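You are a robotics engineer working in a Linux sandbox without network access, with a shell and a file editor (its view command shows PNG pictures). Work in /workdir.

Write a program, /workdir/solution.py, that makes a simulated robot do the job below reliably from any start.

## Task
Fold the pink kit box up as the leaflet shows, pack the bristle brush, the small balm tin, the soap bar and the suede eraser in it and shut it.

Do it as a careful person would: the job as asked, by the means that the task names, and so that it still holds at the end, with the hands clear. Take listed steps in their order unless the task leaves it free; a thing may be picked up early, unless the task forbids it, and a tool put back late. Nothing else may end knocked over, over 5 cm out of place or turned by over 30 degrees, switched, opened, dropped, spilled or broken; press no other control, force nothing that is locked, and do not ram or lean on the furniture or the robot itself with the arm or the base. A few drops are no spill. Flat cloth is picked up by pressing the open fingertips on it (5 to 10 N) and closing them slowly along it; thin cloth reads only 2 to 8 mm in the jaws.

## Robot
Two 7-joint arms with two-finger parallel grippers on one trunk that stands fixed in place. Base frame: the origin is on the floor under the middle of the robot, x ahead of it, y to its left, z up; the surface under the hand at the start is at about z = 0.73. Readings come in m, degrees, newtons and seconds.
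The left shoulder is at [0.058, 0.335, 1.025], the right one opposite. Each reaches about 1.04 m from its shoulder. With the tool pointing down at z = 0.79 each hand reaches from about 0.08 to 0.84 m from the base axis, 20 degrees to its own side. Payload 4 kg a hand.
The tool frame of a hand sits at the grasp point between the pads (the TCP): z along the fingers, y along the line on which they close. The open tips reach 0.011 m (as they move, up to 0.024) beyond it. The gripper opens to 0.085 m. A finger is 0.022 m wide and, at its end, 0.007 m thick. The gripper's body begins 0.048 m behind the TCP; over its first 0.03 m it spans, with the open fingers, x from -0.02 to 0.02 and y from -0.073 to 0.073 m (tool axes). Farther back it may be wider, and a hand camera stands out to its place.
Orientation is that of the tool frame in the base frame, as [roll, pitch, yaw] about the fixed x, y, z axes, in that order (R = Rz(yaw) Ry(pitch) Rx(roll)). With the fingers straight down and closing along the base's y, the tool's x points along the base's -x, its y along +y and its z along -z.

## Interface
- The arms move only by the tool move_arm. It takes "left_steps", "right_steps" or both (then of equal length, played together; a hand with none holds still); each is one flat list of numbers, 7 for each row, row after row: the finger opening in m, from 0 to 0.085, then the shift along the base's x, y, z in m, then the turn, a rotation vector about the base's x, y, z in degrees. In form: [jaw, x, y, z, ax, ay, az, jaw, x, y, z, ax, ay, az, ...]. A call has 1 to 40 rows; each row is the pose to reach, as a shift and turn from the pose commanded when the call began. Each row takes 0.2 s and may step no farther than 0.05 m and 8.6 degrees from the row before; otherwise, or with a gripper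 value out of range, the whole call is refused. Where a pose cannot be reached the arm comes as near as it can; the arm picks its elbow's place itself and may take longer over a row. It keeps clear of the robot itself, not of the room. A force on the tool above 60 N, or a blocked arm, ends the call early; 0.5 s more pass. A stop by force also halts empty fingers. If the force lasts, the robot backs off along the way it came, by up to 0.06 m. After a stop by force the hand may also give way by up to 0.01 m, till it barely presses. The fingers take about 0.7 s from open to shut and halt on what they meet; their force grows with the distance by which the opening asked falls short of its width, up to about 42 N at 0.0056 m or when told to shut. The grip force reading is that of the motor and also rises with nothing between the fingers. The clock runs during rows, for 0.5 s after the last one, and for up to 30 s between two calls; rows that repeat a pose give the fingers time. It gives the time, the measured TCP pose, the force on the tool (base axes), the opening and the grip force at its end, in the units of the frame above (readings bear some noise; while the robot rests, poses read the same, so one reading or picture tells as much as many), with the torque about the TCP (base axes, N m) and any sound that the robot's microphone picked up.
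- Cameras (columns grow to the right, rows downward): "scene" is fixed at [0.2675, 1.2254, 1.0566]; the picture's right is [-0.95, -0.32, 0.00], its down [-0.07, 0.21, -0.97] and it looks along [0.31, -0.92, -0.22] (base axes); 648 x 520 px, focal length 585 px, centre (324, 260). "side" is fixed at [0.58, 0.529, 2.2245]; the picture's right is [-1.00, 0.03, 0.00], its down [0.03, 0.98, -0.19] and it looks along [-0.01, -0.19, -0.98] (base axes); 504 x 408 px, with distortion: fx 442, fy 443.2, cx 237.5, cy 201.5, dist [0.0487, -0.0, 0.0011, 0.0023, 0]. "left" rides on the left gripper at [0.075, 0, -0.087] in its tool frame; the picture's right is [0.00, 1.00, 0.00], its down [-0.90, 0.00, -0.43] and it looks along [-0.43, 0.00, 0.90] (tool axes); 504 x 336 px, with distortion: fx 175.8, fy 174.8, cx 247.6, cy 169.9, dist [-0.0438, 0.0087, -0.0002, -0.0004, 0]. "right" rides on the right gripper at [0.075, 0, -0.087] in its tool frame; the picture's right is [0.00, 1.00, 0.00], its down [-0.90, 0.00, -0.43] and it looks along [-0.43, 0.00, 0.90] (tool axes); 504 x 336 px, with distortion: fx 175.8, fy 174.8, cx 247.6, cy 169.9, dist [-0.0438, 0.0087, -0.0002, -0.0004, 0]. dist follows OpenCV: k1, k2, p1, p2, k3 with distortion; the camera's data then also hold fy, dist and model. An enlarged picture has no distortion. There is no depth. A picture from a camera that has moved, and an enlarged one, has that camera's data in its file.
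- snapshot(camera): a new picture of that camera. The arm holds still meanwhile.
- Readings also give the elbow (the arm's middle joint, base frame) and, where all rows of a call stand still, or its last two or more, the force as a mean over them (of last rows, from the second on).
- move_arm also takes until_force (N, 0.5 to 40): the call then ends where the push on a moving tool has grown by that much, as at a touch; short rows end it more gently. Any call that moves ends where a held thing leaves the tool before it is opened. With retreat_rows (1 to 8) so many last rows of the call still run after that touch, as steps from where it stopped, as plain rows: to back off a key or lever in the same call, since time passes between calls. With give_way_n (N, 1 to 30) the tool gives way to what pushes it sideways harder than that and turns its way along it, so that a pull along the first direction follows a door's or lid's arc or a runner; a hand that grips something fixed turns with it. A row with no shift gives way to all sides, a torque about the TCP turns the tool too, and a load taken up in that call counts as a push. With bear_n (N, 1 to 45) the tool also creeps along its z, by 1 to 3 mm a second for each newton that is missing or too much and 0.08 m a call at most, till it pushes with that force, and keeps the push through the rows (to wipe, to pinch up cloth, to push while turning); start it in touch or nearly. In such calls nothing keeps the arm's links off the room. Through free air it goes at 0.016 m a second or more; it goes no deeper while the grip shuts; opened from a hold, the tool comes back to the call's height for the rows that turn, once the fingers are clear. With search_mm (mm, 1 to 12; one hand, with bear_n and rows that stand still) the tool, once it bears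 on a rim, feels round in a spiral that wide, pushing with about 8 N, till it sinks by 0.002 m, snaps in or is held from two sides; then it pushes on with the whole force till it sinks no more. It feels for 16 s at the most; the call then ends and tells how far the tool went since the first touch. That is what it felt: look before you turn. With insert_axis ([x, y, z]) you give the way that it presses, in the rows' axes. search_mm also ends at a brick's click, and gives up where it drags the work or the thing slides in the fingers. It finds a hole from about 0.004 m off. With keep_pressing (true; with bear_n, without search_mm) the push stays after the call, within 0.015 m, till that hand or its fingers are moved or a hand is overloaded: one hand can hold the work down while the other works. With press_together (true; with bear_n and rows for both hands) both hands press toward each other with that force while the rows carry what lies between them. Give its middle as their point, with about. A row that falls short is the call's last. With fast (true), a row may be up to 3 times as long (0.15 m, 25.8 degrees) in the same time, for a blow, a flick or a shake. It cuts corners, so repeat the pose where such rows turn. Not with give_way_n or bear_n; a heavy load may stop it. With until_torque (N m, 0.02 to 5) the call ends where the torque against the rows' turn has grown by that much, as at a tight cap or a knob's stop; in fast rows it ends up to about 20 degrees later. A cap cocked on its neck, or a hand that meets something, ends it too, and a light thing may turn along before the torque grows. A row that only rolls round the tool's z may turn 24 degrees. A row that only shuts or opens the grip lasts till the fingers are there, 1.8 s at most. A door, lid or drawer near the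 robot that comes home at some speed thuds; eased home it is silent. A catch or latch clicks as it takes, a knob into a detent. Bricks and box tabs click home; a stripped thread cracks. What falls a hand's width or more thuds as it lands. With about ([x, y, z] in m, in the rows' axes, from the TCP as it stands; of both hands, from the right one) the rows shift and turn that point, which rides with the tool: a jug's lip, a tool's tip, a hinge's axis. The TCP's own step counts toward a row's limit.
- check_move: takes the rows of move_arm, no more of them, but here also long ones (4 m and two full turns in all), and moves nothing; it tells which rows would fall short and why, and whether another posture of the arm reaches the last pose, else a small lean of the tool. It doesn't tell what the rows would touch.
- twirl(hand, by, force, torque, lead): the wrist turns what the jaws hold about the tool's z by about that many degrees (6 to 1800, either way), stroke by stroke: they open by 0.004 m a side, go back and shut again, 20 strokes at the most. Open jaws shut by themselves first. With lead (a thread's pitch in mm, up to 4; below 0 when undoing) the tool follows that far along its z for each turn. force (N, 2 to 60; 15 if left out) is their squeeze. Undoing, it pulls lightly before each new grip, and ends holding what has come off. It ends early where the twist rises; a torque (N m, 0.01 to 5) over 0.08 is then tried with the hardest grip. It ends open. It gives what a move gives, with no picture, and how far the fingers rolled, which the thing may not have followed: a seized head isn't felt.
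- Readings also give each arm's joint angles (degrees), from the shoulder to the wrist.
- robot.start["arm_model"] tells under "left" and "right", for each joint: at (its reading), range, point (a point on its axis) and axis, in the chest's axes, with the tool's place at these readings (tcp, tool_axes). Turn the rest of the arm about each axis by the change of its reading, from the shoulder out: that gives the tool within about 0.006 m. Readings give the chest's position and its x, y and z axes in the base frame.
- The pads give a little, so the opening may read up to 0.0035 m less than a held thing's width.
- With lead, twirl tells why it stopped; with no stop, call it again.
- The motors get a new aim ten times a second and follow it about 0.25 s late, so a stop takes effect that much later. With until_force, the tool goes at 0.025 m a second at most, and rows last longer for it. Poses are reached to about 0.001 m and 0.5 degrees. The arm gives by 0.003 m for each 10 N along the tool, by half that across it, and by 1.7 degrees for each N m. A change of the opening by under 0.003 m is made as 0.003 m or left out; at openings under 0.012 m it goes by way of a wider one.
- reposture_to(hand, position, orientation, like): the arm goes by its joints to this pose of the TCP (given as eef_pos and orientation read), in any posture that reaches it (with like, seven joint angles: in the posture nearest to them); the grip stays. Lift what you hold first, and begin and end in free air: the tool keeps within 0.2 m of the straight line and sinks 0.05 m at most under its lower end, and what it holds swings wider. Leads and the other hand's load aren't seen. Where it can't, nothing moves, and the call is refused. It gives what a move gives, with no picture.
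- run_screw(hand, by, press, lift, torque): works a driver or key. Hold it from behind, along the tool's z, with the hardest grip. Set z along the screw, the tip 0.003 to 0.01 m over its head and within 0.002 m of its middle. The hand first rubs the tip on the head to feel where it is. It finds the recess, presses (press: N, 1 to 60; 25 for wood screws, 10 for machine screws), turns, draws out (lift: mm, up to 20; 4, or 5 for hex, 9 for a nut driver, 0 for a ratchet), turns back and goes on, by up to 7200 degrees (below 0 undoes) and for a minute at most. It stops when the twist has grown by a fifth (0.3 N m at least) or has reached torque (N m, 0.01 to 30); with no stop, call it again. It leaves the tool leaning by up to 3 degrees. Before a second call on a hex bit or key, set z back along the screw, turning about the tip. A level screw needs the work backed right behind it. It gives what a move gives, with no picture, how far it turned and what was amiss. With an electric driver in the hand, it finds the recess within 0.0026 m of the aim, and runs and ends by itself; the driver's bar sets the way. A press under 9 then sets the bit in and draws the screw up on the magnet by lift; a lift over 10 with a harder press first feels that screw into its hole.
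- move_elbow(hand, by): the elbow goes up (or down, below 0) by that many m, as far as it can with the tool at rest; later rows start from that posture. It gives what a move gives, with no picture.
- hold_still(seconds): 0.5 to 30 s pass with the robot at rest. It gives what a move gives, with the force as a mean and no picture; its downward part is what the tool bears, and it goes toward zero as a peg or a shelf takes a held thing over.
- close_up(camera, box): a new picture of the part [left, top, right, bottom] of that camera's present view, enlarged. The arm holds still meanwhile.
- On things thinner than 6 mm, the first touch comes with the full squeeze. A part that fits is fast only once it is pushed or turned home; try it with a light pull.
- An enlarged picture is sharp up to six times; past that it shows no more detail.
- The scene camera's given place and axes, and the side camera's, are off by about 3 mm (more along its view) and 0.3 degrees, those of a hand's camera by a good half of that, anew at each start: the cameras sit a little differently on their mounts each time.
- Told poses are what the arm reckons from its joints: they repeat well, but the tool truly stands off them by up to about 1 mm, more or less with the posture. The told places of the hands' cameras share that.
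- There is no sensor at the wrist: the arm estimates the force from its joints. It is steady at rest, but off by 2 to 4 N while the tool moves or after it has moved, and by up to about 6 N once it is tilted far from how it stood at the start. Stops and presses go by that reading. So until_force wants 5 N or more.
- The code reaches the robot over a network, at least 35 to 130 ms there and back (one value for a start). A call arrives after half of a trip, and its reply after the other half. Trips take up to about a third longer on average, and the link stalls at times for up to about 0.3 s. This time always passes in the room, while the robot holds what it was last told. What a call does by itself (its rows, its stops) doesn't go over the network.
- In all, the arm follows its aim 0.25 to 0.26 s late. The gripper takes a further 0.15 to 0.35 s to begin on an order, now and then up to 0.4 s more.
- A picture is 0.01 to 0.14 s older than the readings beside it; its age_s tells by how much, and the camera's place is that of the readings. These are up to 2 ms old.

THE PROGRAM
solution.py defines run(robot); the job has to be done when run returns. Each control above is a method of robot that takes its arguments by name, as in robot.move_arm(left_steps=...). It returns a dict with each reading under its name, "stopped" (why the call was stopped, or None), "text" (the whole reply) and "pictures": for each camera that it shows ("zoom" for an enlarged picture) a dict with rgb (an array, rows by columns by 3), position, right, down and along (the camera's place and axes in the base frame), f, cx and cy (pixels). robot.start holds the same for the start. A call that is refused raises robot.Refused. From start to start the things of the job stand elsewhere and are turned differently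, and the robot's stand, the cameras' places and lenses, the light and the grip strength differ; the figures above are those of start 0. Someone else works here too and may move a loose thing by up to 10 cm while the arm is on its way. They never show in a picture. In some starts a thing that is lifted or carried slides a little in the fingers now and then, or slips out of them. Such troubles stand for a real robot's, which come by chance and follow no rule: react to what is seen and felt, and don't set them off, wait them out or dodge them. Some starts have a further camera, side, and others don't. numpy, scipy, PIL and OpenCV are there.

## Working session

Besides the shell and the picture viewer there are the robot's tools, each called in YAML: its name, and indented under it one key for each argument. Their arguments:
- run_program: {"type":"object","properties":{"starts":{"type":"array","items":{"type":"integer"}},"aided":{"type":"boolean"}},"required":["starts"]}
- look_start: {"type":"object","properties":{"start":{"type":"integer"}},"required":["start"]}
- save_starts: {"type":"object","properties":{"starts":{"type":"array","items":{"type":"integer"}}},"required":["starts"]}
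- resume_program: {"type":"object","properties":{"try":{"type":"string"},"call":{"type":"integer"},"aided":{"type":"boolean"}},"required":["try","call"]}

Start 0 reads:
time: 0.0
left_eef_pos: [0.4836, 0.2484, 1.0043]
left_orientation: [180.0, 0.0, 180.0]
left_contact_force: [-0.3, 0.0, -0.3]
left_ft_torque: [0.0, -0.04, 0.0]
left_gripper_width: 0.0853
left_grip_force: 0.1
left_joint angles: [-17.8, 24.3, -41.7, 90.4, 16.7, 71.8, 153.4]
left_elbow: [0.2191, 0.388, 1.41]
right_eef_pos: [0.4992, -0.215, 1.0373]
right_orientation: [180.0, 0.0, -180.0]
right_contact_force: [-0.1, 0.0, 0.1]
right_ft_torque: [-0.01, -0.01, -0.01]
right_gripper_width: 0.0853
right_grip_force: 0.0
right_joint angles: [-18.6, 29.7, -54.4, 81.4, 24.0, 81.1, 144.1]
right_elbow: [0.2512, -0.4032, 1.3931]
chest position: [-0.0001, 0.0, 1.0248]
chest axes: [[1.0, 0.0, 0.0], [0.0, 1.0, 0.0], [0.0, 0.0, 1.0]]
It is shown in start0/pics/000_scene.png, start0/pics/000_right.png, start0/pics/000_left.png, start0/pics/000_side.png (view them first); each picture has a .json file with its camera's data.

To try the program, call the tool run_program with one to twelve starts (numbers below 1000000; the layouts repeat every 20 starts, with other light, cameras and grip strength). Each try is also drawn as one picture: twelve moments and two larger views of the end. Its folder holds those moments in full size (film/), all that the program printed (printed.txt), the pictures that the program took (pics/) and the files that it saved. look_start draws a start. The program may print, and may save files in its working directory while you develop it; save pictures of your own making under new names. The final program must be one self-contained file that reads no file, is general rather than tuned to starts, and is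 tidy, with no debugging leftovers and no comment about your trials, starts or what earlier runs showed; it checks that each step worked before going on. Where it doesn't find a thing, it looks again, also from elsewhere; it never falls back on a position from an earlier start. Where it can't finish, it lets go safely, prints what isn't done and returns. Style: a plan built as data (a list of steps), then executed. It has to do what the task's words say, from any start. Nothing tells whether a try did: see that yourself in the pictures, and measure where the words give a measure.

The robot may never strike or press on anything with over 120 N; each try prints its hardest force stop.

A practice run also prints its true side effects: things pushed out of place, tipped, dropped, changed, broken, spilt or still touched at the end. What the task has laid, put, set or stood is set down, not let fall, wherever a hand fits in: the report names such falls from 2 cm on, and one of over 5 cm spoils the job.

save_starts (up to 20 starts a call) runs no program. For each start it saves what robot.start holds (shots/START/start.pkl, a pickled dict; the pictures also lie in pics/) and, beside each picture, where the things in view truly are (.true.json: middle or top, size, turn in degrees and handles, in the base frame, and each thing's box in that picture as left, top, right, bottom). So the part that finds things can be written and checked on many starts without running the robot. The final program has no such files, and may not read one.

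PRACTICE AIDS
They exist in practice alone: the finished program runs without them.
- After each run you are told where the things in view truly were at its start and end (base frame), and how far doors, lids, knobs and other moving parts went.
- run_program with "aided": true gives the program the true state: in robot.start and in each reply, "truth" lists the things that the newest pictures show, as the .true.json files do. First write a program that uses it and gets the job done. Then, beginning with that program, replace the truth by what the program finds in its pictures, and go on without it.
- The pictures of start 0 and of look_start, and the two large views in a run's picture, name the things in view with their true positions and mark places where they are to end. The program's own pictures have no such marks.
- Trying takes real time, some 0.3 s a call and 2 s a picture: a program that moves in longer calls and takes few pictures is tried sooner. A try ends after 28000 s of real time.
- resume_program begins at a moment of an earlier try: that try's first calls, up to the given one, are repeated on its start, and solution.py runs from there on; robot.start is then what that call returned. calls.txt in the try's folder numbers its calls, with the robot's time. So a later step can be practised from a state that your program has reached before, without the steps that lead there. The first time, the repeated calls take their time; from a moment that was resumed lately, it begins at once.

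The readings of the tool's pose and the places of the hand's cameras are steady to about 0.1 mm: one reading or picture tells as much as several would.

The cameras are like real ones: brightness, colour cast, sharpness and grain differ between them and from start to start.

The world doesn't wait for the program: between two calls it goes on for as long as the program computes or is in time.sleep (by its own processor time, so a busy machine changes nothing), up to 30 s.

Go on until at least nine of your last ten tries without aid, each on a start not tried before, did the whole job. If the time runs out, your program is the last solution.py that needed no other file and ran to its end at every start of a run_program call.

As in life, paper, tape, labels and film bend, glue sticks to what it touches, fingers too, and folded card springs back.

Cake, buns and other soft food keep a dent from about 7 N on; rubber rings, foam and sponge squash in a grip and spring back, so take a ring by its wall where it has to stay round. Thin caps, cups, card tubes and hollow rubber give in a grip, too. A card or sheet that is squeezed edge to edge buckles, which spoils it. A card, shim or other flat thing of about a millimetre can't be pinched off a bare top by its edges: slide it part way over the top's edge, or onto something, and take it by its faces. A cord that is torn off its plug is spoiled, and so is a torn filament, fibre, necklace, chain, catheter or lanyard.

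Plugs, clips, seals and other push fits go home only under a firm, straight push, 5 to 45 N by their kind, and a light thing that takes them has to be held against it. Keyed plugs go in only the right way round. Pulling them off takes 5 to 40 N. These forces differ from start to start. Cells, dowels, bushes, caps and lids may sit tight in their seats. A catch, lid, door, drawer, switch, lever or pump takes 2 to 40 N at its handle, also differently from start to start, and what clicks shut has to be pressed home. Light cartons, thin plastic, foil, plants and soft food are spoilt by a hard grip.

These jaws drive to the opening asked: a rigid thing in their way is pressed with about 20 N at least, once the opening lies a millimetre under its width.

```bash
cd /workdir; ls -la . start0 start0/*; cat start0/pics/*.json; nproc; free -g; python3 -c "import sys; print(sys.version)"; pip list 2>/dev/null
```

```text
.:
total 16
drwxr-xr-x  4 agent agent 4096 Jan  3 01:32 .
drwxr-xr-x 22 root  root  4096 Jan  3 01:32 ..
drwxr-xr-x  2 agent agent 4096 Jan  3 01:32 pics
drwxr-xr-x  3 agent agent 4096 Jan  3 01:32 start0

start0:
total 12
drwxr-xr-x 3 agent agent 4096 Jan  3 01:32 .
drwxr-xr-x 4 agent agent 4096 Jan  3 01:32 ..
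drwxr-xr-x 2 agent agent 4096 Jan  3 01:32 pics

start0/pics:
total 1208
drwxr-xr-x 2 agent agent   4096 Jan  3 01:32 .
drwxr-xr-x 3 agent agent   4096 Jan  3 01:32 ..
-rw-r--r-- 1 agent agent    275 Jan  1  1970 000_left.json
-rw-r--r-- 1 agent agent 223138 Jan  1  1970 000_left.png
-rw-r--r-- 1 agent agent    272 Jan  1  1970 000_right.json
-rw-r--r-- 1 agent agent 244152 Jan  1  1970 000_right.png
-rw-r--r-- 1 agent agent    197 Jan  1  1970 000_scene.json
-rw-r--r-- 1 agent agent 427243 Jan  1  1970 000_scene.png
-rw-r--r-- 1 agent agent    269 Jan  1  1970 000_side.json
-rw-r--r-- 1 agent agent 310039 Jan  1  1970 000_side.png
{"position": [0.4087, 0.2495, 1.0927], "right": [-0.0007, 1.0, 0.0007], "down": [0.9027, 0.0004, 0.4303], "along": [0.4303, 0.0009, -0.9027], "f": 175.8, "cx": 247.6, "cy": 169.9, "fy": 174.8, "dist": [-0.0438, 0.0087, -0.0002, -0.0004, 0], "model": "radial", "age_s": 0.044}{"position": [0.4243, -0.215, 1.1237], "right": [0.0, 1.0, 0.0013], "down": [0.9024, -0.0006, 0.4309], "along": [0.4309, 0.0012, -0.9024], "f": 175.8, "cx": 247.6, "cy": 169.9, "fy": 174.8, "dist": [-0.0438, 0.0087, -0.0002, -0.0004, 0], "model": "radial", "age_s": 0.021}{"position": [0.2675, 1.2254, 1.0566], "right": [-0.9484, -0.317, 0.0], "down": [-0.0705, 0.211, -0.9749], "along": [0.3091, -0.9246, -0.2225], "f": 585.4, "cx": 324.0, "cy": 260.0, "age_s": 0.022}{"position": [0.58, 0.529, 2.2245], "right": [-0.9995, 0.0331, 0.0], "down": [0.0325, 0.982, -0.1863], "along": [-0.0062, -0.1862, -0.9825], "f": 442.0, "cx": 237.5, "cy": 201.5, "fy": 443.2, "dist": [0.0487, -0.0, 0.0011, 0.0023, 0], "model": "radial", "age_s": 0.021}2
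               total        used        free      shared  buff/cache   available
Mem:               3           0           3           0           0           3
Swap:              0           0           0
3.13.15 (main, Aug  5 2026, 12:25:43) [GCC 15.3.0]
```

View /workdir/start0/pics/000_scene.png

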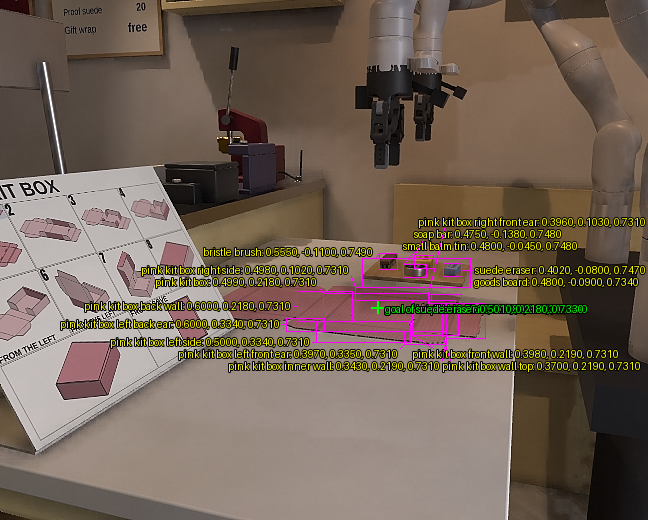

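View /workdir/start0/pics/000_right.png

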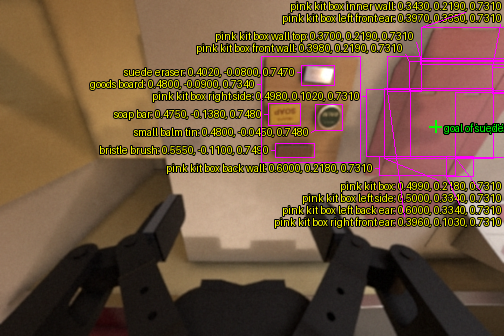

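View /workdir/start0/pics/000_left.png

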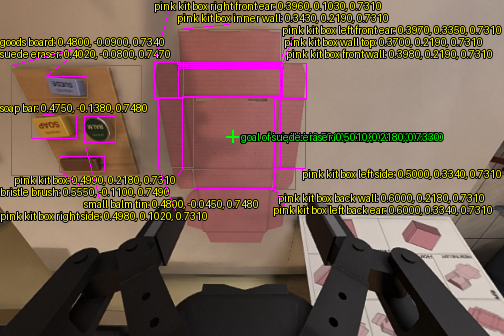

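View /workdir/start0/pics/000_side.png

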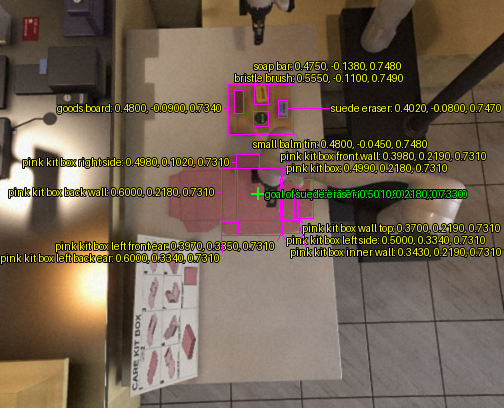

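save_starts:
  starts: [0,1,2,3,4,5,6,7,8,9,10,11,12,13,14,15,16,17,18,19]

```text
shots/0: start.pkl, pics/000_scene.true.json, pics/000_right.true.json, pics/000_left.true.json, pics/000_side.true.json
shots/1: start.pkl, pics/000_scene.true.json, pics/000_right.true.json, pics/000_left.true.json, pics/000_side.true.json
shots/2: start.pkl, pics/000_scene.true.json, pics/000_right.true.json, pics/000_left.true.json, pics/000_side.true.json
shots/3: start.pkl, pics/000_scene.true.json, pics/000_right.true.json, pics/000_left.true.json, pics/000_side.true.json
shots/4: start.pkl, pics/000_scene.true.json, pics/000_right.true.json, pics/000_left.true.json, pics/000_side.true.json
shots/5: start.pkl, pics/000_scene.true.json, pics/000_right.true.json, pics/000_left.true.json, pics/000_side.true.json
shots/6: start.pkl, pics/000_scene.true.json, pics/000_right.true.json, pics/000_left.true.json, pics/000_side.true.json
shots/7: start.pkl, pics/000_scene.true.json, pics/000_right.true.json, pics/000_left.true.json, pics/000_side.true.json
shots/8: start.pkl, pics/000_scene.true.json, pics/000_right.true.json, pics/000_left.true.json, pics/000_side.true.json
shots/9: start.pkl, pics/000_scene.true.json, pics/000_right.true.json, pics/000_left.true.json, pics/000_side.true.json
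shots/10: start.pkl, pics/000_scene.true.json, pics/000_right.true.json, pics/000_left.true.json, pics/000_side.true.json
shots/11: start.pkl, pics/000_scene.true.json, pics/000_right.true.json, pics/000_left.true.json, pics/000_side.true.json
shots/12: start.pkl, pics/000_scene.true.json, pics/000_right.true.json, pics/000_left.true.json, pics/000_side.true.json
shots/13: start.pkl, pics/000_scene.true.json, pics/000_right.true.json, pics/000_left.true.json, pics/000_side.true.json
shots/14: start.pkl, pics/000_scene.true.json, pics/000_right.true.json, pics/000_left.true.json, pics/000_side.true.json
shots/15: start.pkl, pics/000_scene.true.json, pics/000_right.true.json, pics/000_left.true.json, pics/000_side.true.json
shots/16: start.pkl, pics/000_scene.true.json, pics/000_right.true.json, pics/000_left.true.json, pics/000_side.true.json
shots/17: start.pkl, pics/000_scene.true.json, pics/000_right.true.json, pics/000_left.true.json, pics/000_side.true.json
shots/18: start.pkl, pics/000_scene.true.json, pics/000_right.true.json, pics/000_left.true.json, pics/000_side.true.json
shots/19: start.pkl, pics/000_scene.true.json, pics/000_right.true.json, pics/000_left.true.json, pics/000_side.true.json
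```

```bash
cd /workdir; ls shots/0 shots/0/pics; cat shots/0/pics/000_side.true.json; echo; cat shots/0/pics/000_left.true.json; python3 -c "
import pickle
d=pickle.load(open('shots/0/start.pkl','rb'))
for k,v in d.items():
    if k=='pictures':
        for c,p in v.items(): print(c,{a:(b if a!='rgb' else b.shape) for a,b in p.items()})
    else: print(k,':',v)
"; python3 -c "
import numpy, scipy, cv2, PIL; print(numpy.__version__, scipy.__version__, cv2.__version__, PIL.__version__)
import matplotlib"
```

```text
shots/0:
pics
start.pkl

shots/0/pics:
000_left.json
000_left.png
000_left.true.json
000_right.json
000_right.png
000_right.true.json
000_scene.json
000_scene.png
000_scene.true.json
000_side.json
000_side.png
000_side.true.json
{"time_s": 0.0, "things": [{"name": "pink kit box", "centre": [0.499, 0.218, 0.731], "size": [0.183, 0.153, 0.003], "yaw": -90.0, "tilt": 0, "foot_top_z": [0.73, 0.733], "box": [235, 168, 282, 221]}, {"name": "bristle brush", "centre": [0.555, -0.11, 0.749], "size": [0.082, 0.028, 0.021], "yaw": -90.0, "tilt": 0, "foot_top_z": [0.739, 0.76], "box": [234, 90, 243, 113]}, {"name": "pink kit box inside", "top": [0.501, 0.218, 0.733], "size": [0.156, 0.116], "yaw": -90.0}, {"name": "small balm tin", "centre": [0.48, -0.045, 0.748], "size": [0.05, 0.05, 0.018], "yaw": -90.0, "tilt": 0, "foot_top_z": [0.739, 0.757], "box": [253, 111, 268, 126]}, {"name": "soap bar", "centre": [0.475, -0.138, 0.748], "size": [0.062, 0.04, 0.018], "yaw": -86.0, "tilt": 0, "foot_top_z": [0.739, 0.757], "box": [254, 84, 268, 104]}, {"name": "suede eraser", "centre": [0.402, -0.08, 0.747], "size": [0.054, 0.028, 0.017], "yaw": -95.0, "tilt": 0, "foot_top_z": [0.739, 0.756], "box": [278, 100, 287, 117]}, {"name": "pink kit box left side", "centre": [0.5, 0.334,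 0.731], "moves": "turns", "axis": [1.0, -0.01, 0.0], "pivot": [0.5, 0.31, 0.731], "now": 0.0, "shut_open": [90.0, 0.0], "box": [238, 219, 282, 235]}, {"name": "pink kit box front wall", "centre": [0.398, 0.219, 0.731], "moves": "turns", "axis": [0.01, 1.0, 0.0], "pivot": [0.422, 0.219, 0.731], "now": -0.0, "shut_open": [90.0, 0.0], "box": [280, 179, 297, 220]}, {"name": "pink kit box wall top", "centre": [0.37, 0.219, 0.731], "moves": "turns", "axis": [0.01, 1.0, 0.0], "pivot": [0.373, 0.219, 0.731], "now": -0.0, "shut_open": [90.0, 0.0], "box": [294, 187, 298, 218]}, {"name": "pink kit box back wall", "centre": [0.6, 0.218, 0.731], "moves": "turns", "axis": [-0.01, -1.0, 0.0], "pivot": [0.576, 0.218, 0.731], "now": -0.0, "shut_open": [90.0, 0.0], "box": [221, 168, 237, 221]}, {"name": "pink kit box left front ear", "centre": [0.397, 0.335, 0.731], "handles": [[0.374, 0.325, 0.731]], "moves": "turns", "axis": [0.01, 1.0, 0.0], "pivot": [0.427, 0.335, 0.731], "now": -0.0, "shut_open": [90.0, 0.0], "box": [281, 220, 299, 233]}, {"name": "pink kit box inner wall", "centre": [0.343, 0.219, 0.731], "handles": [[0.326, 0.219, 0.731]], "moves": "turns", "axis": [0.01, 1.0, 0.0], "pivot": [0.367, 0.219, 0.731], "now": 0.0, "shut_open": [90.0, 0.0], "box": [297, 179, 313, 218]}, {"name": "pink kit box left back ear", "centre": [0.6, 0.334, 0.731], "handles": [[0.621, 0.324, 0.731]], "moves": "turns", "axis": [-0.01, -1.0, 0.0], "pivot": [0.573, 0.335, 0.731], "now": 0.0, "shut_open": [90.0, 0.0], "box": [221, 222, 238, 235]}, {"name": "pink kit box right side", "centre": [0.498, 0.102, 0.731], "moves": "turns", "axis": [-1.0, 0.01, 0.0], "pivot": [0.499, 0.127, 0.731], "now": 0.0, "shut_open": [90.0, 0.0], "box": [236, 154, 259, 168]}, {"name": "pink kit box right front ear", "centre":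 [0.396, 0.103, 0.731], "handles": [[0.373, 0.107, 0.731]], "moves": "turns", "axis": [0.01, 1.0, 0.0], "pivot": [0.425, 0.102, 0.731], "now": -0.0, "shut_open": [90.0, 0.0]}, {"name": "goods board", "centre": [0.48, -0.09, 0.734], "size": [0.18, 0.22, 0.009], "yaw": -90.0, "tilt": 0, "foot_top_z": [0.73, 0.739], "box": [228, 84, 293, 134]}]}
{"time_s": 0.0, "things": [{"name": "pink kit box", "centre": [0.499, 0.218, 0.731], "size": [0.183, 0.153, 0.003], "yaw": -90.0, "tilt": 0, "foot_top_z": [0.73, 0.733], "box": [182, 96, 280, 169]}, {"name": "bristle brush", "centre": [0.555, -0.11, 0.749], "size": [0.082, 0.028, 0.021], "yaw": -90.0, "tilt": 0, "foot_top_z": [0.739, 0.76], "box": [59, 156, 104, 171]}, {"name": "pink kit box inside", "top": [0.501, 0.218, 0.733], "size": [0.156, 0.116], "yaw": -90.0}, {"name": "small balm tin", "centre": [0.48, -0.045, 0.748], "size": [0.05, 0.05, 0.018], "yaw": -90.0, "tilt": 0, "foot_top_z": [0.739, 0.757], "box": [84, 116, 115, 142]}, {"name": "soap bar", "centre": [0.475, -0.138, 0.748], "size": [0.062, 0.04, 0.018], "yaw": -86.0, "tilt": 0, "foot_top_z": [0.739, 0.757], "box": [31, 115, 76, 138]}, {"name": "suede eraser", "centre": [0.402, -0.08, 0.747], "size": [0.054, 0.028, 0.017], "yaw": -95.0, "tilt": 0, "foot_top_z": [0.739, 0.756], "box": [45, 76, 87, 97]}, {"name": "pink kit box left side", "centre": [0.5, 0.334, 0.731], "moves": "turns", "axis": [1.0, -0.01, 0.0], "pivot": [0.5, 0.31, 0.731], "now": 0.0, "shut_open": [90.0, 0.0], "box": [274, 98, 305, 168]}, {"name": "pink kit box front wall", "centre": [0.398, 0.219, 0.731], "moves": "turns", "axis": [0.01, 1.0, 0.0], "pivot": [0.422, 0.219, 0.731], "now": -0.0, "shut_open": [90.0, 0.0], "box": [178, 66, 282, 97]}, {"name": "pink kit box wall top", "centre": [0.37, 0.219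, 0.731], "moves": "turns", "axis": [0.01, 1.0, 0.0], "pivot": [0.373, 0.219, 0.731], "now": -0.0, "shut_open": [90.0, 0.0], "box": [180, 62, 280, 68]}, {"name": "pink kit box back wall", "centre": [0.6, 0.218, 0.731], "moves": "turns", "axis": [-0.01, -1.0, 0.0], "pivot": [0.576, 0.218, 0.731], "now": -0.0, "shut_open": [90.0, 0.0], "box": [193, 169, 274, 188]}, {"name": "pink kit box left front ear", "centre": [0.397, 0.335, 0.731], "handles": [[0.374, 0.325, 0.731]], "moves": "turns", "axis": [0.01, 1.0, 0.0], "pivot": [0.427, 0.335, 0.731], "now": -0.0, "shut_open": [90.0, 0.0], "box": [280, 63, 306, 99]}, {"name": "pink kit box inner wall", "centre": [0.343, 0.219, 0.731], "handles": [[0.326, 0.219, 0.731]], "moves": "turns", "axis": [0.01, 1.0, 0.0], "pivot": [0.367, 0.219, 0.731], "now": 0.0, "shut_open": [90.0, 0.0], "box": [177, 29, 281, 64]}, {"name": "pink kit box left back ear", "centre": [0.6, 0.334, 0.731], "handles": [[0.621, 0.324, 0.731]], "moves": "turns", "axis": [-0.01, -1.0, 0.0], "pivot": [0.573, 0.335, 0.731], "now": 0.0, "shut_open": [90.0, 0.0], "box": [273, 168, 295, 189]}, {"name": "pink kit box right side", "centre": [0.498, 0.102, 0.731], "moves": "turns", "axis": [-1.0, 0.01, 0.0], "pivot": [0.499, 0.127, 0.731], "now": 0.0, "shut_open": [90.0, 0.0], "box": [158, 97, 193, 167]}, {"name": "pink kit box right front ear", "centre": [0.396, 0.103, 0.731], "handles": [[0.373, 0.107, 0.731]], "moves": "turns", "axis": [0.01, 1.0, 0.0], "pivot": [0.425, 0.102, 0.731], "now": -0.0, "shut_open": [90.0, 0.0], "box": [154, 62, 183, 98]}, {"name": "goods board", "centre": [0.48, -0.09, 0.734], "size": [0.18, 0.22, 0.009], "yaw": -90.0, "tilt": 0, "foot_top_z": [0.73, 0.739], "box": [11, 65, 141, 175]}]}stopped : None
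text : time: 0.0
left_eef_pos: [0.4836, 0.2484, 1.0043]
left_orientation: [180.0, 0.0, 180.0]
left_contact_force: [-0.3, 0.0, -0.3]
left_ft_torque: [0.0, -0.04, 0.0]
left_gripper_width: 0.0853
left_grip_force: 0.1
left_joint angles: [-17.8, 24.3, -41.7, 90.4, 16.7, 71.8, 153.4]
left_elbow: [0.2191, 0.388, 1.41]
right_eef_pos: [0.4992, -0.215, 1.0373]
right_orientation: [180.0, 0.0, -180.0]
right_contact_force: [-0.1, 0.0, 0.1]
right_ft_torque: [-0.01, -0.01, -0.01]
right_gripper_width: 0.0853
right_grip_force: 0.0
right_joint angles: [-18.6, 29.7, -54.4, 81.4, 24.0, 81.1, 144.1]
right_elbow: [0.2512, -0.4032, 1.3931]
chest position: [-0.0001, 0.0, 1.0248]
chest axes: [[1.0, 0.0, 0.0], [0.0, 1.0, 0.0], [0.0, 0.0, 1.0]]
time : 0.0
left_eef_pos : [0.4836, 0.2484, 1.0043]
left_orientation : [180.0, 0.0, 180.0]
left_contact_force : [-0.3, 0.0, -0.3]
left_ft_torque : [0.0, -0.04, 0.0]
left_gripper_width : 0.0853
left_grip_force : 0.1
left_joint angles : [-17.8, 24.3, -41.7, 90.4, 16.7, 71.8, 153.4]
left_elbow : [0.2191, 0.388, 1.41]
right_eef_pos : [0.4992, -0.215, 1.0373]
right_orientation : [180.0, 0.0, -180.0]
right_contact_force : [-0.1, 0.0, 0.1]
right_ft_torque : [-0.01, -0.01, -0.01]
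right_gripper_width : 0.0853
right_grip_force : 0.0
right_joint angles : [-18.6, 29.7, -54.4, 81.4, 24.0, 81.1, 144.1]
right_elbow : [0.2512, -0.4032, 1.3931]
chest position : [-0.0001, 0.0, 1.0248]
chest axes : [[1.0, 0.0, 0.0], [0.0, 1.0, 0.0], [0.0, 0.0, 1.0]]
scene {'position': array([0.2675, 1.2254, 1.0566]), 'right': array([-0.9484, -0.317 ,  0.    ]), 'down': array([-0.0705,  0.211 , -0.9749]), 'along': array([ 0.3091, -0.9246, -0.2225]), 'f': 585.4, 'cx': 324.0, 'cy': 260.0, 'age_s': 0.022, 'rgb': (520, 648, 3)}
right {'position': array([ 0.4243, -0.215 ,  1.1237]), 'right': array([0.    , 1.    , 0.0013]), 'down': array([ 9.024e-01, -6.000e-04,  4.309e-01]), 'along': array([ 0.4309,  0.0012, -0.9024]), 'f': 175.8, 'cx': 247.6, 'cy': 169.9, 'fy': 174.8, 'dist': array([-0.0438,  0.0087, -0.0002, -0.0004,  0.    ]), 'model': 'radial', 'age_s': 0.021, 'rgb': (336, 504, 3)}
left {'position': array([0.4087, 0.2495, 1.0927]), 'right': array([-7.e-04,  1.e+00,  7.e-04]), 'down': array([9.027e-01, 4.000e-04, 4.303e-01]), 'along': array([ 4.303e-01,  9.000e-04, -9.027e-01]), 'f': 175.8, 'cx': 247.6, 'cy': 169.9, 'fy': 174.8, 'dist': array([-0.0438,  0.0087, -0.0002, -0.0004,  0.    ]), 'model': 'radial', 'age_s': 0.044, 'rgb': (336, 504, 3)}
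side {'position': array([0.58  , 0.529 , 2.2245]), 'right': array([-0.9995,  0.0331,  0.    ]), 'down': array([ 0.0325,  0.982 , -0.1863]), 'along': array([-0.0062, -0.1862, -0.9825]), 'f': 442.0, 'cx': 237.5, 'cy': 201.5, 'fy': 443.2, 'dist': array([ 0.0487, -0.    ,  0.0011,  0.0023,  0.    ]), 'model': 'radial', 'age_s': 0.021, 'rgb': (408, 504, 3)}
arm_model : {'left': {'at': [-17.81, 24.25, -41.65, 90.35, 16.71, 71.79, 153.37], 'range': [[-175.0, 175.0], [-126.0, 126.0], [-175.0, 175.0], [2.0, 145.0], [-175.0, 175.0], [-117.0, 117.0], [-175.0, 175.0]], 'point': [[0.06, 0.33, -0.1284], [0.0584, 0.3351, 0.0], [0.1387, 0.3676, 0.1918], [0.2188, 0.3883, 0.3854], [0.3936, 0.294, 0.322], [0.4835, 0.2488, 0.2889], [0.4834, 0.2486, 0.1214]], 'axis': [[0.0, 0.0, -1.0], [-0.3058, 0.9521, 0.0], [0.3911, 0.1256, 0.9117], [0.3485, 0.8967, -0.273], [0.8494, -0.4252, -0.3125], [0.4477, 0.8942, 0.0001], [0.0001, 0.0001, -1.0]], 'slides': [False, False, False, False, False, False, False], 'tcp': [0.4834, 0.2487, -0.0206], 'tool_axes': [[-1.0, -0.0005, -0.0001], [-0.0005, 1.0, 0.0001], [0.0001, 0.0001, -1.0]]}, 'right': {'at': [-18.56, 29.68, -54.38, 81.36, 24.02, 81.06, 144.11], 'range': [[-175.0, 175.0], [-126.0, 126.0], [-175.0, 175.0], [2.0, 145.0], [-175.0, 175.0], [-117.0, 117.0], [-175.0, 175.0]], 'point': [[0.06, -0.33, -0.1284], [0.0583, -0.3351, 0.0], [0.155, -0.3743, 0.1828], [0.2507, -0.4025, 0.3681], [0.4145, -0.2769, 0.3385], [0.4992, -0.2154, 0.3221], [0.4991, -0.2151, 0.1546]], 'axis': [[0.0, 0.0, 1.0], [0.3184, 0.948, 0.0], [-0.4694, 0.1577, -0.8688], [-0.4841, 0.7769, 0.4026], [-0.8006, -0.5789, 0.1546], [-0.5859, 0.8104, 0.0004], [-0.0004, -0.0008, 1.0]], 'slides': [False, False, False, False, False, False, False], 'tcp': [0.4992, -0.215, 0.0126], 'tool_axes': [[-1.0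, 0.0003, -0.0004], [0.0003, 1.0, 0.0008], [0.0004, 0.0008, -1.0]]}}
2.3.5 1.16.1 4.12.0 12.3.0Traceback (most recent call last):
  File "<string>", line 3, in <module>
    import matplotlib
ModuleNotFoundError: No module named 'matplotlib'
```

```bash
cd /workdir; mkdir -p v; python3 -c "
import cv2, numpy as np
for cam in ['scene','left','right','side']:
    ims=[]
    for s in range(20):
        im=cv2.imread(f'shots/{s}/pics/000_{cam}.png')
        if im is None: im=np.zeros((300,400,3),np.uint8)
        im=cv2.resize(im,(400,300),interpolation=cv2.INTER_AREA)
        cv2.putText(im,str(s),(5,25),0,0.8,(0,255,255),2)
        ims.append(im)
    cv2.imwrite(f'v/all_{cam}.png',np.vstack([np.hstack(ims[i*5:i*5+5]) for i in range(4)]))
"
python3 -c "
import json,glob,pickle
for s in range(20):
    T={}
    for f in glob.glob(f'shots/{s}/pics/*.true.json'):
        for t in json.load(open(f))['things']: T[t['name']]=t
    d=pickle.load(open(f'shots/{s}/start.pkl','rb'))
    print(s, list(d['pictures']), d['left_eef_pos'], d['right_eef_pos'], d['chest position'])
    for n,t in T.items():
        if 'size' in t: print('    ',n,t.get('centre',t.get('top')),t['size'],t['yaw'],t.get('foot_top_z'))
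"
```

```text
0 ['scene', 'right', 'left', 'side'] [0.4836, 0.2484, 1.0043] [0.4992, -0.215, 1.0373] [-0.0001, 0.0, 1.0248]
     pink kit box [0.499, 0.218, 0.731] [0.183, 0.153, 0.003] -90.0 [0.73, 0.733]
     bristle brush [0.555, -0.11, 0.749] [0.082, 0.028, 0.021] -90.0 [0.739, 0.76]
     pink kit box inside [0.501, 0.218, 0.733] [0.156, 0.116] -90.0 None
     small balm tin [0.48, -0.045, 0.748] [0.05, 0.05, 0.018] -90.0 [0.739, 0.757]
     soap bar [0.475, -0.138, 0.748] [0.062, 0.04, 0.018] -86.0 [0.739, 0.757]
     suede eraser [0.402, -0.08, 0.747] [0.054, 0.028, 0.017] -95.0 [0.739, 0.756]
     goods board [0.48, -0.09, 0.734] [0.18, 0.22, 0.009] -90.0 [0.73, 0.739]
1 ['scene', 'right', 'left', 'side'] [0.5199, 0.1578, 1.0093] [0.5112, -0.1845, 1.0087] [0.0001, -0.0, 1.0248]
     pink kit box [0.435, 0.155, 0.731] [0.183, 0.153, 0.003] -90.0 [0.73, 0.733]
     bristle brush [0.505, -0.16, 0.749] [0.082, 0.028, 0.021] -90.0 [0.739, 0.76]
     pink kit box inside [0.437, 0.155, 0.733] [0.156, 0.116] -90.0 None
     small balm tin [0.43, -0.095, 0.748] [0.05, 0.05, 0.018] -90.0 [0.739, 0.757]
     soap bar [0.425, -0.188, 0.748] [0.062, 0.04, 0.018] -86.0 [0.739, 0.757]
     suede eraser [0.352, -0.13, 0.747] [0.054, 0.028, 0.017] -95.0 [0.739, 0.756]
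     goods board [0.43, -0.14, 0.734] [0.18, 0.22, 0.009] -90.0 [0.73, 0.739]
2 ['scene', 'right', 'left', 'side'] [0.4856, 0.2439, 1.056] [0.5199, -0.1571, 0.9757] [0.0001, -0.0, 1.0247]
     pink kit box [0.504, 0.211, 0.731] [0.183, 0.153, 0.003] -94.0 [0.73, 0.733]
     bristle brush [0.555, -0.11, 0.749] [0.082, 0.028, 0.021] -90.0 [0.739, 0.76]
     pink kit box inside [0.505, 0.211, 0.733] [0.156, 0.116] -94.0 None
     small balm tin [0.48, -0.045, 0.748] [0.05, 0.05, 0.018] -90.0 [0.739, 0.757]
     soap bar [0.475, -0.138, 0.748] [0.062, 0.04, 0.018] -86.0 [0.739, 0.757]
     suede eraser [0.402, -0.08, 0.747] [0.054, 0.028, 0.017] -95.0 [0.739, 0.756]
     goods board [0.48, -0.09, 0.734] [0.18, 0.22, 0.009] -90.0 [0.73, 0.739]
3 ['scene', 'right', 'left', 'side'] [0.5182, 0.1642, 0.9642] [0.5103, -0.3656, 1.0098] [0.0, 0.0, 1.0248]
     pink kit box [0.502, 0.123, 0.731] [0.183, 0.153, 0.003] -90.0 [0.73, 0.733]
     bristle brush [0.555, -0.21, 0.749] [0.082, 0.028, 0.021] -90.0 [0.739, 0.76]
     pink kit box inside [0.503, 0.123, 0.733] [0.156, 0.116] -90.0 None
     small balm tin [0.48, -0.145, 0.748] [0.05, 0.05, 0.018] -90.0 [0.739, 0.757]
     soap bar [0.475, -0.238, 0.748] [0.062, 0.04, 0.018] -86.0 [0.739, 0.757]
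     suede eraser [0.402, -0.18, 0.747] [0.054, 0.028, 0.017] -95.0 [0.739, 0.756]
4 ['scene', 'right', 'left', 'side'] [0.5182, 0.164, 0.9953] [0.5488, -0.3029, 0.986] [0.0002, -0.0003, 1.0249]
     pink kit box [0.464, 0.169, 0.731] [0.183, 0.153, 0.003] -89.0 [0.73, 0.733]
     bristle brush [0.505, -0.16, 0.749] [0.082, 0.028, 0.021] -90.0 [0.739, 0.76]
     pink kit box inside [0.465, 0.169, 0.733] [0.156, 0.116] -89.0 None
     small balm tin [0.43, -0.095, 0.748] [0.05, 0.05, 0.018] -90.0 [0.739, 0.757]
     soap bar [0.425, -0.188, 0.748] [0.062, 0.04, 0.018] -86.0 [0.739, 0.757]
     suede eraser [0.352, -0.13, 0.747] [0.054, 0.028, 0.017] -95.0 [0.739, 0.756]
5 ['scene', 'right', 'left', 'side'] [0.4456, 0.1144, 1.0695] [0.5801, -0.4285, 0.9795] [-0.0, 0.0001, 1.0248]
     pink kit box [0.464, 0.113, 0.731] [0.183, 0.153, 0.003] -89.0 [0.73, 0.733]
     bristle brush [0.505, -0.21, 0.749] [0.082, 0.028, 0.021] -90.0 [0.739, 0.76]
     pink kit box inside [0.466, 0.113, 0.733] [0.156, 0.116] -89.0 None
     small balm tin [0.43, -0.145, 0.748] [0.05, 0.05, 0.018] -90.0 [0.739, 0.757]
     soap bar [0.425, -0.238, 0.748] [0.062, 0.04, 0.018] -86.0 [0.739, 0.757]
     suede eraser [0.352, -0.18, 0.747] [0.054, 0.028, 0.017] -95.0 [0.739, 0.756]
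     goods board [0.43, -0.19, 0.734] [0.18, 0.22, 0.009] -90.0 [0.73, 0.739]
6 ['scene', 'right', 'left', 'side'] [0.5329, 0.1075, 1.007] [0.4747, -0.4103, 1.0349] [0.0001, 0.0001, 1.0248]
     pink kit box [0.485, 0.055, 0.731] [0.183, 0.153, 0.003] -90.0 [0.73, 0.733]
     bristle brush [0.555, -0.26, 0.749] [0.082, 0.028, 0.021] -90.0 [0.739, 0.76]
     pink kit box inside [0.487, 0.055, 0.733] [0.156, 0.116] -90.0 None
     small balm tin [0.48, -0.195, 0.748] [0.05, 0.05, 0.018] -90.0 [0.739, 0.757]
     soap bar [0.475, -0.288, 0.748] [0.062, 0.04, 0.018] -86.0 [0.739, 0.757]
     suede eraser [0.402, -0.23, 0.747] [0.054, 0.028, 0.017] -95.0 [0.739, 0.756]
7 ['scene', 'right', 'left', 'side'] [0.4928, 0.2301, 0.986] [0.5012, -0.2102, 0.9723] [0.0001, -0.0001, 1.0248]
     pink kit box [0.567, 0.167, 0.731] [0.183, 0.153, 0.003] -91.0 [0.73, 0.733]
     bristle brush [0.605, -0.16, 0.749] [0.082, 0.028, 0.021] -90.0 [0.739, 0.76]
     pink kit box inside [0.569, 0.167, 0.733] [0.156, 0.116] -91.0 None
     small balm tin [0.53, -0.095, 0.748] [0.05, 0.05, 0.018] -90.0 [0.739, 0.757]
     soap bar [0.525, -0.188, 0.748] [0.062, 0.04, 0.018] -86.0 [0.739, 0.757]
     suede eraser [0.452, -0.13, 0.747] [0.054, 0.028, 0.017] -95.0 [0.739, 0.756]
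     goods board [0.53, -0.14, 0.734] [0.18, 0.22, 0.009] -90.0 [0.73, 0.739]
8 ['scene', 'right', 'left', 'side'] [0.5228, 0.1474, 1.0201] [0.5228, -0.2833, 1.0154] [0.0, -0.0001, 1.0248]
     pink kit box [0.504, 0.112, 0.731] [0.183, 0.153, 0.003] -87.0 [0.73, 0.733]
     bristle brush [0.555, -0.21, 0.749] [0.082, 0.028, 0.021] -90.0 [0.739, 0.76]
     pink kit box inside [0.505, 0.113, 0.733] [0.156, 0.116] -87.0 None
     small balm tin [0.48, -0.145, 0.748] [0.05, 0.05, 0.018] -90.0 [0.739, 0.757]
     soap bar [0.475, -0.238, 0.748] [0.062, 0.04, 0.018] -86.0 [0.739, 0.757]
     suede eraser [0.402, -0.18, 0.747] [0.054, 0.028, 0.017] -95.0 [0.739, 0.756]
     goods board [0.48, -0.19, 0.734] [0.18, 0.22, 0.009] -90.0 [0.73, 0.739]
9 ['scene', 'right', 'left', 'side'] [0.5156, 0.3567, 0.98] [0.4432, -0.1239, 1.0561] [-0.0, -0.0001, 1.0247]
     pink kit box [0.561, 0.262, 0.731] [0.183, 0.153, 0.003] -92.0 [0.73, 0.733]
     bristle brush [0.605, -0.06, 0.749] [0.082, 0.028, 0.021] -90.0 [0.739, 0.76]
     pink kit box inside [0.563, 0.262, 0.733] [0.156, 0.116] -92.0 None
     small balm tin [0.53, 0.005, 0.748] [0.05, 0.05, 0.018] -90.0 [0.739, 0.757]
     soap bar [0.525, -0.088, 0.748] [0.062, 0.04, 0.018] -86.0 [0.739, 0.757]
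     suede eraser [0.452, -0.03, 0.747] [0.054, 0.028, 0.017] -95.0 [0.739, 0.756]
     goods board [0.53, -0.04, 0.734] [0.18, 0.22, 0.009] -90.0 [0.73, 0.739]
10 ['scene', 'right', 'left', 'side'] [0.4994, 0.2149, 0.998] [0.5557, -0.2903, 0.9719] [-0.0, 0.0001, 1.0249]
     pink kit box [0.466, 0.163, 0.731] [0.183, 0.153, 0.003] -91.0 [0.73, 0.733]
     bristle brush [0.505, -0.16, 0.749] [0.082, 0.028, 0.021] -90.0 [0.739, 0.76]
     pink kit box inside [0.467, 0.163, 0.733] [0.156, 0.116] -91.0 None
     small balm tin [0.43, -0.095, 0.748] [0.05, 0.05, 0.018] -90.0 [0.739, 0.757]
     soap bar [0.425, -0.188, 0.748] [0.062, 0.04, 0.018] -86.0 [0.739, 0.757]
     suede eraser [0.352, -0.13, 0.747] [0.054, 0.028, 0.017] -95.0 [0.739, 0.756]
     goods board [0.43, -0.14, 0.734] [0.18, 0.22, 0.009] -90.0 [0.73, 0.739]
11 ['scene', 'right', 'left', 'side'] [0.4931, 0.2282, 0.9848] [0.485, -0.2458, 1.0194] [0.0, 0.0, 1.0248]
     pink kit box [0.435, 0.155, 0.731] [0.183, 0.153, 0.003] -90.0 [0.73, 0.733]
     bristle brush [0.505, -0.16, 0.749] [0.082, 0.028, 0.021] -90.0 [0.739, 0.76]
     pink kit box inside [0.437, 0.155, 0.733] [0.156, 0.116] -90.0 None
     small balm tin [0.43, -0.095, 0.748] [0.05, 0.05, 0.018] -90.0 [0.739, 0.757]
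     soap bar [0.425, -0.188, 0.748] [0.062, 0.04, 0.018] -86.0 [0.739, 0.757]
     suede eraser [0.352, -0.13, 0.747] [0.054, 0.028, 0.017] -95.0 [0.739, 0.756]
     goods board [0.43, -0.14, 0.734] [0.18, 0.22, 0.009] -90.0 [0.73, 0.739]
12 ['scene', 'right', 'left', 'side'] [0.518, 0.1638, 0.9924] [0.5337, -0.3293, 0.9879] [0.0, -0.0, 1.0249]
     pink kit box [0.498, 0.112, 0.731] [0.183, 0.153, 0.003] -93.0 [0.73, 0.733]
     bristle brush [0.555, -0.21, 0.749] [0.082, 0.028, 0.021] -90.0 [0.739, 0.76]
     pink kit box inside [0.499, 0.112, 0.733] [0.156, 0.116] -93.0 None
     small balm tin [0.48, -0.145, 0.748] [0.05, 0.05, 0.018] -90.0 [0.739, 0.757]
     soap bar [0.475, -0.238, 0.748] [0.062, 0.04, 0.018] -86.0 [0.739, 0.757]
     suede eraser [0.402, -0.18, 0.747] [0.054, 0.028, 0.017] -95.0 [0.739, 0.756]
     goods board [0.48, -0.19, 0.734] [0.18, 0.22, 0.009] -90.0 [0.73, 0.739]
13 ['scene', 'right', 'left', 'side'] [0.5055, 0.1998, 0.9793] [0.5583, -0.2857, 0.9803] [0.0001, 0.0001, 1.0249]
     pink kit box [0.452, 0.161, 0.731] [0.183, 0.153, 0.003] -92.0 [0.73, 0.733]
     bristle brush [0.505, -0.16, 0.749] [0.082, 0.028, 0.021] -90.0 [0.739, 0.76]
     pink kit box inside [0.454, 0.161, 0.733] [0.156, 0.116] -92.0 None
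     small balm tin [0.43, -0.095, 0.748] [0.05, 0.05, 0.018] -90.0 [0.739, 0.757]
     soap bar [0.425, -0.188, 0.748] [0.062, 0.04, 0.018] -86.0 [0.739, 0.757]
     suede eraser [0.352, -0.13, 0.747] [0.054, 0.028, 0.017] -95.0 [0.739, 0.756]
14 ['scene', 'right', 'left', 'side'] [0.457, 0.0518, 0.9659] [0.4647, -0.2819, 1.0504] [0.0003, 0.0001, 1.0246]
     pink kit box [0.458, 0.115, 0.731] [0.183, 0.153, 0.003] -85.0 [0.73, 0.733]
     bristle brush [0.505, -0.21, 0.749] [0.082, 0.028, 0.021] -90.0 [0.739, 0.76]
     pink kit box inside [0.459, 0.116, 0.733] [0.156, 0.116] -85.0 None
     small balm tin [0.43, -0.145, 0.748] [0.05, 0.05, 0.018] -90.0 [0.739, 0.757]
     soap bar [0.425, -0.238, 0.748] [0.062, 0.04, 0.018] -86.0 [0.739, 0.757]
     suede eraser [0.352, -0.18, 0.747] [0.054, 0.028, 0.017] -95.0 [0.739, 0.756]
15 ['scene', 'right', 'left', 'side'] [0.5197, 0.1597, 1.0299] [0.4939, -0.2276, 1.051] [-0.0001, -0.0, 1.0249]
     pink kit box [0.439, 0.159, 0.731] [0.183, 0.153, 0.003] -92.0 [0.73, 0.733]
     bristle brush [0.505, -0.16, 0.749] [0.082, 0.028, 0.021] -90.0 [0.739, 0.76]
     pink kit box inside [0.44, 0.159, 0.733] [0.156, 0.116] -92.0 None
     small balm tin [0.43, -0.095, 0.748] [0.05, 0.05, 0.018] -90.0 [0.739, 0.757]
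     soap bar [0.425, -0.188, 0.748] [0.062, 0.04, 0.018] -86.0 [0.739, 0.757]
     suede eraser [0.352, -0.13, 0.747] [0.054, 0.028, 0.017] -95.0 [0.739, 0.756]
     goods board [0.43, -0.14, 0.734] [0.18, 0.22, 0.009] -90.0 [0.73, 0.739]
16 ['scene', 'right', 'left', 'side'] [0.5012, 0.2083, 1.0479] [0.4907, -0.2339, 0.9912] [-0.0002, -0.0001, 1.0247]
     pink kit box [0.435, 0.155, 0.731] [0.183, 0.153, 0.003] -90.0 [0.73, 0.733]
     bristle brush [0.505, -0.16, 0.749] [0.082, 0.028, 0.021] -90.0 [0.739, 0.76]
     pink kit box inside [0.437, 0.155, 0.733] [0.156, 0.116] -90.0 None
     small balm tin [0.43, -0.095, 0.748] [0.05, 0.05, 0.018] -90.0 [0.739, 0.757]
     soap bar [0.425, -0.188, 0.748] [0.062, 0.04, 0.018] -86.0 [0.739, 0.757]
     suede eraser [0.352, -0.13, 0.747] [0.054, 0.028, 0.017] -95.0 [0.739, 0.756]
     goods board [0.43, -0.14, 0.734] [0.18, 0.22, 0.009] -90.0 [0.73, 0.739]
17 ['scene', 'right', 'left', 'side'] [0.5032, 0.2056, 1.0412] [0.4941, -0.2284, 1.0529] [0.0002, 0.0, 1.0249]
     pink kit box [0.435, 0.155, 0.731] [0.183, 0.153, 0.003] -90.0 [0.73, 0.733]
     bristle brush [0.505, -0.16, 0.749] [0.082, 0.028, 0.021] -90.0 [0.739, 0.76]
     pink kit box inside [0.437, 0.155, 0.733] [0.156, 0.116] -90.0 None
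     small balm tin [0.43, -0.095, 0.748] [0.05, 0.05, 0.018] -90.0 [0.739, 0.757]
     soap bar [0.425, -0.188, 0.748] [0.062, 0.04, 0.018] -86.0 [0.739, 0.757]
     suede eraser [0.352, -0.13, 0.747] [0.054, 0.028, 0.017] -95.0 [0.739, 0.756]
     goods board [0.43, -0.14, 0.734] [0.18, 0.22, 0.009] -90.0 [0.73, 0.739]
18 ['scene', 'right', 'left', 'side'] [0.4431, 0.1236, 1.0397] [0.5359, -0.3251, 1.0024] [-0.0001, 0.0001, 1.0248]
     pink kit box [0.456, 0.162, 0.731] [0.183, 0.153, 0.003] -94.0 [0.73, 0.733]
     bristle brush [0.505, -0.16, 0.749] [0.082, 0.028, 0.021] -90.0 [0.739, 0.76]
     pink kit box inside [0.457, 0.162, 0.733] [0.156, 0.116] -94.0 None
     small balm tin [0.43, -0.095, 0.748] [0.05, 0.05, 0.018] -90.0 [0.739, 0.757]
     soap bar [0.425, -0.188, 0.748] [0.062, 0.04, 0.018] -86.0 [0.739, 0.757]
     suede eraser [0.352, -0.13, 0.747] [0.054, 0.028, 0.017] -95.0 [0.739, 0.756]
     goods board [0.43, -0.14, 0.734] [0.18, 0.22, 0.009] -90.0 [0.73, 0.739]
19 ['scene', 'right', 'left', 'side'] [0.4339, 0.1519, 1.0502] [0.5051, -0.2012, 0.9757] [-0.0002, -0.0001, 1.0247]
     pink kit box [0.435, 0.155, 0.731] [0.183, 0.153, 0.003] -90.0 [0.73, 0.733]
     bristle brush [0.505, -0.16, 0.749] [0.082, 0.028, 0.021] -90.0 [0.739, 0.76]
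     pink kit box inside [0.437, 0.155, 0.733] [0.156, 0.116] -90.0 None
     small balm tin [0.43, -0.095, 0.748] [0.05, 0.05, 0.018] -90.0 [0.739, 0.757]
     soap bar [0.425, -0.188, 0.748] [0.062, 0.04, 0.018] -86.0 [0.739, 0.757]
     suede eraser [0.352, -0.13, 0.747] [0.054, 0.028, 0.017] -95.0 [0.739, 0.756]
     goods board [0.43, -0.14, 0.734] [0.18, 0.22, 0.009] -90.0 [0.73, 0.739]
```

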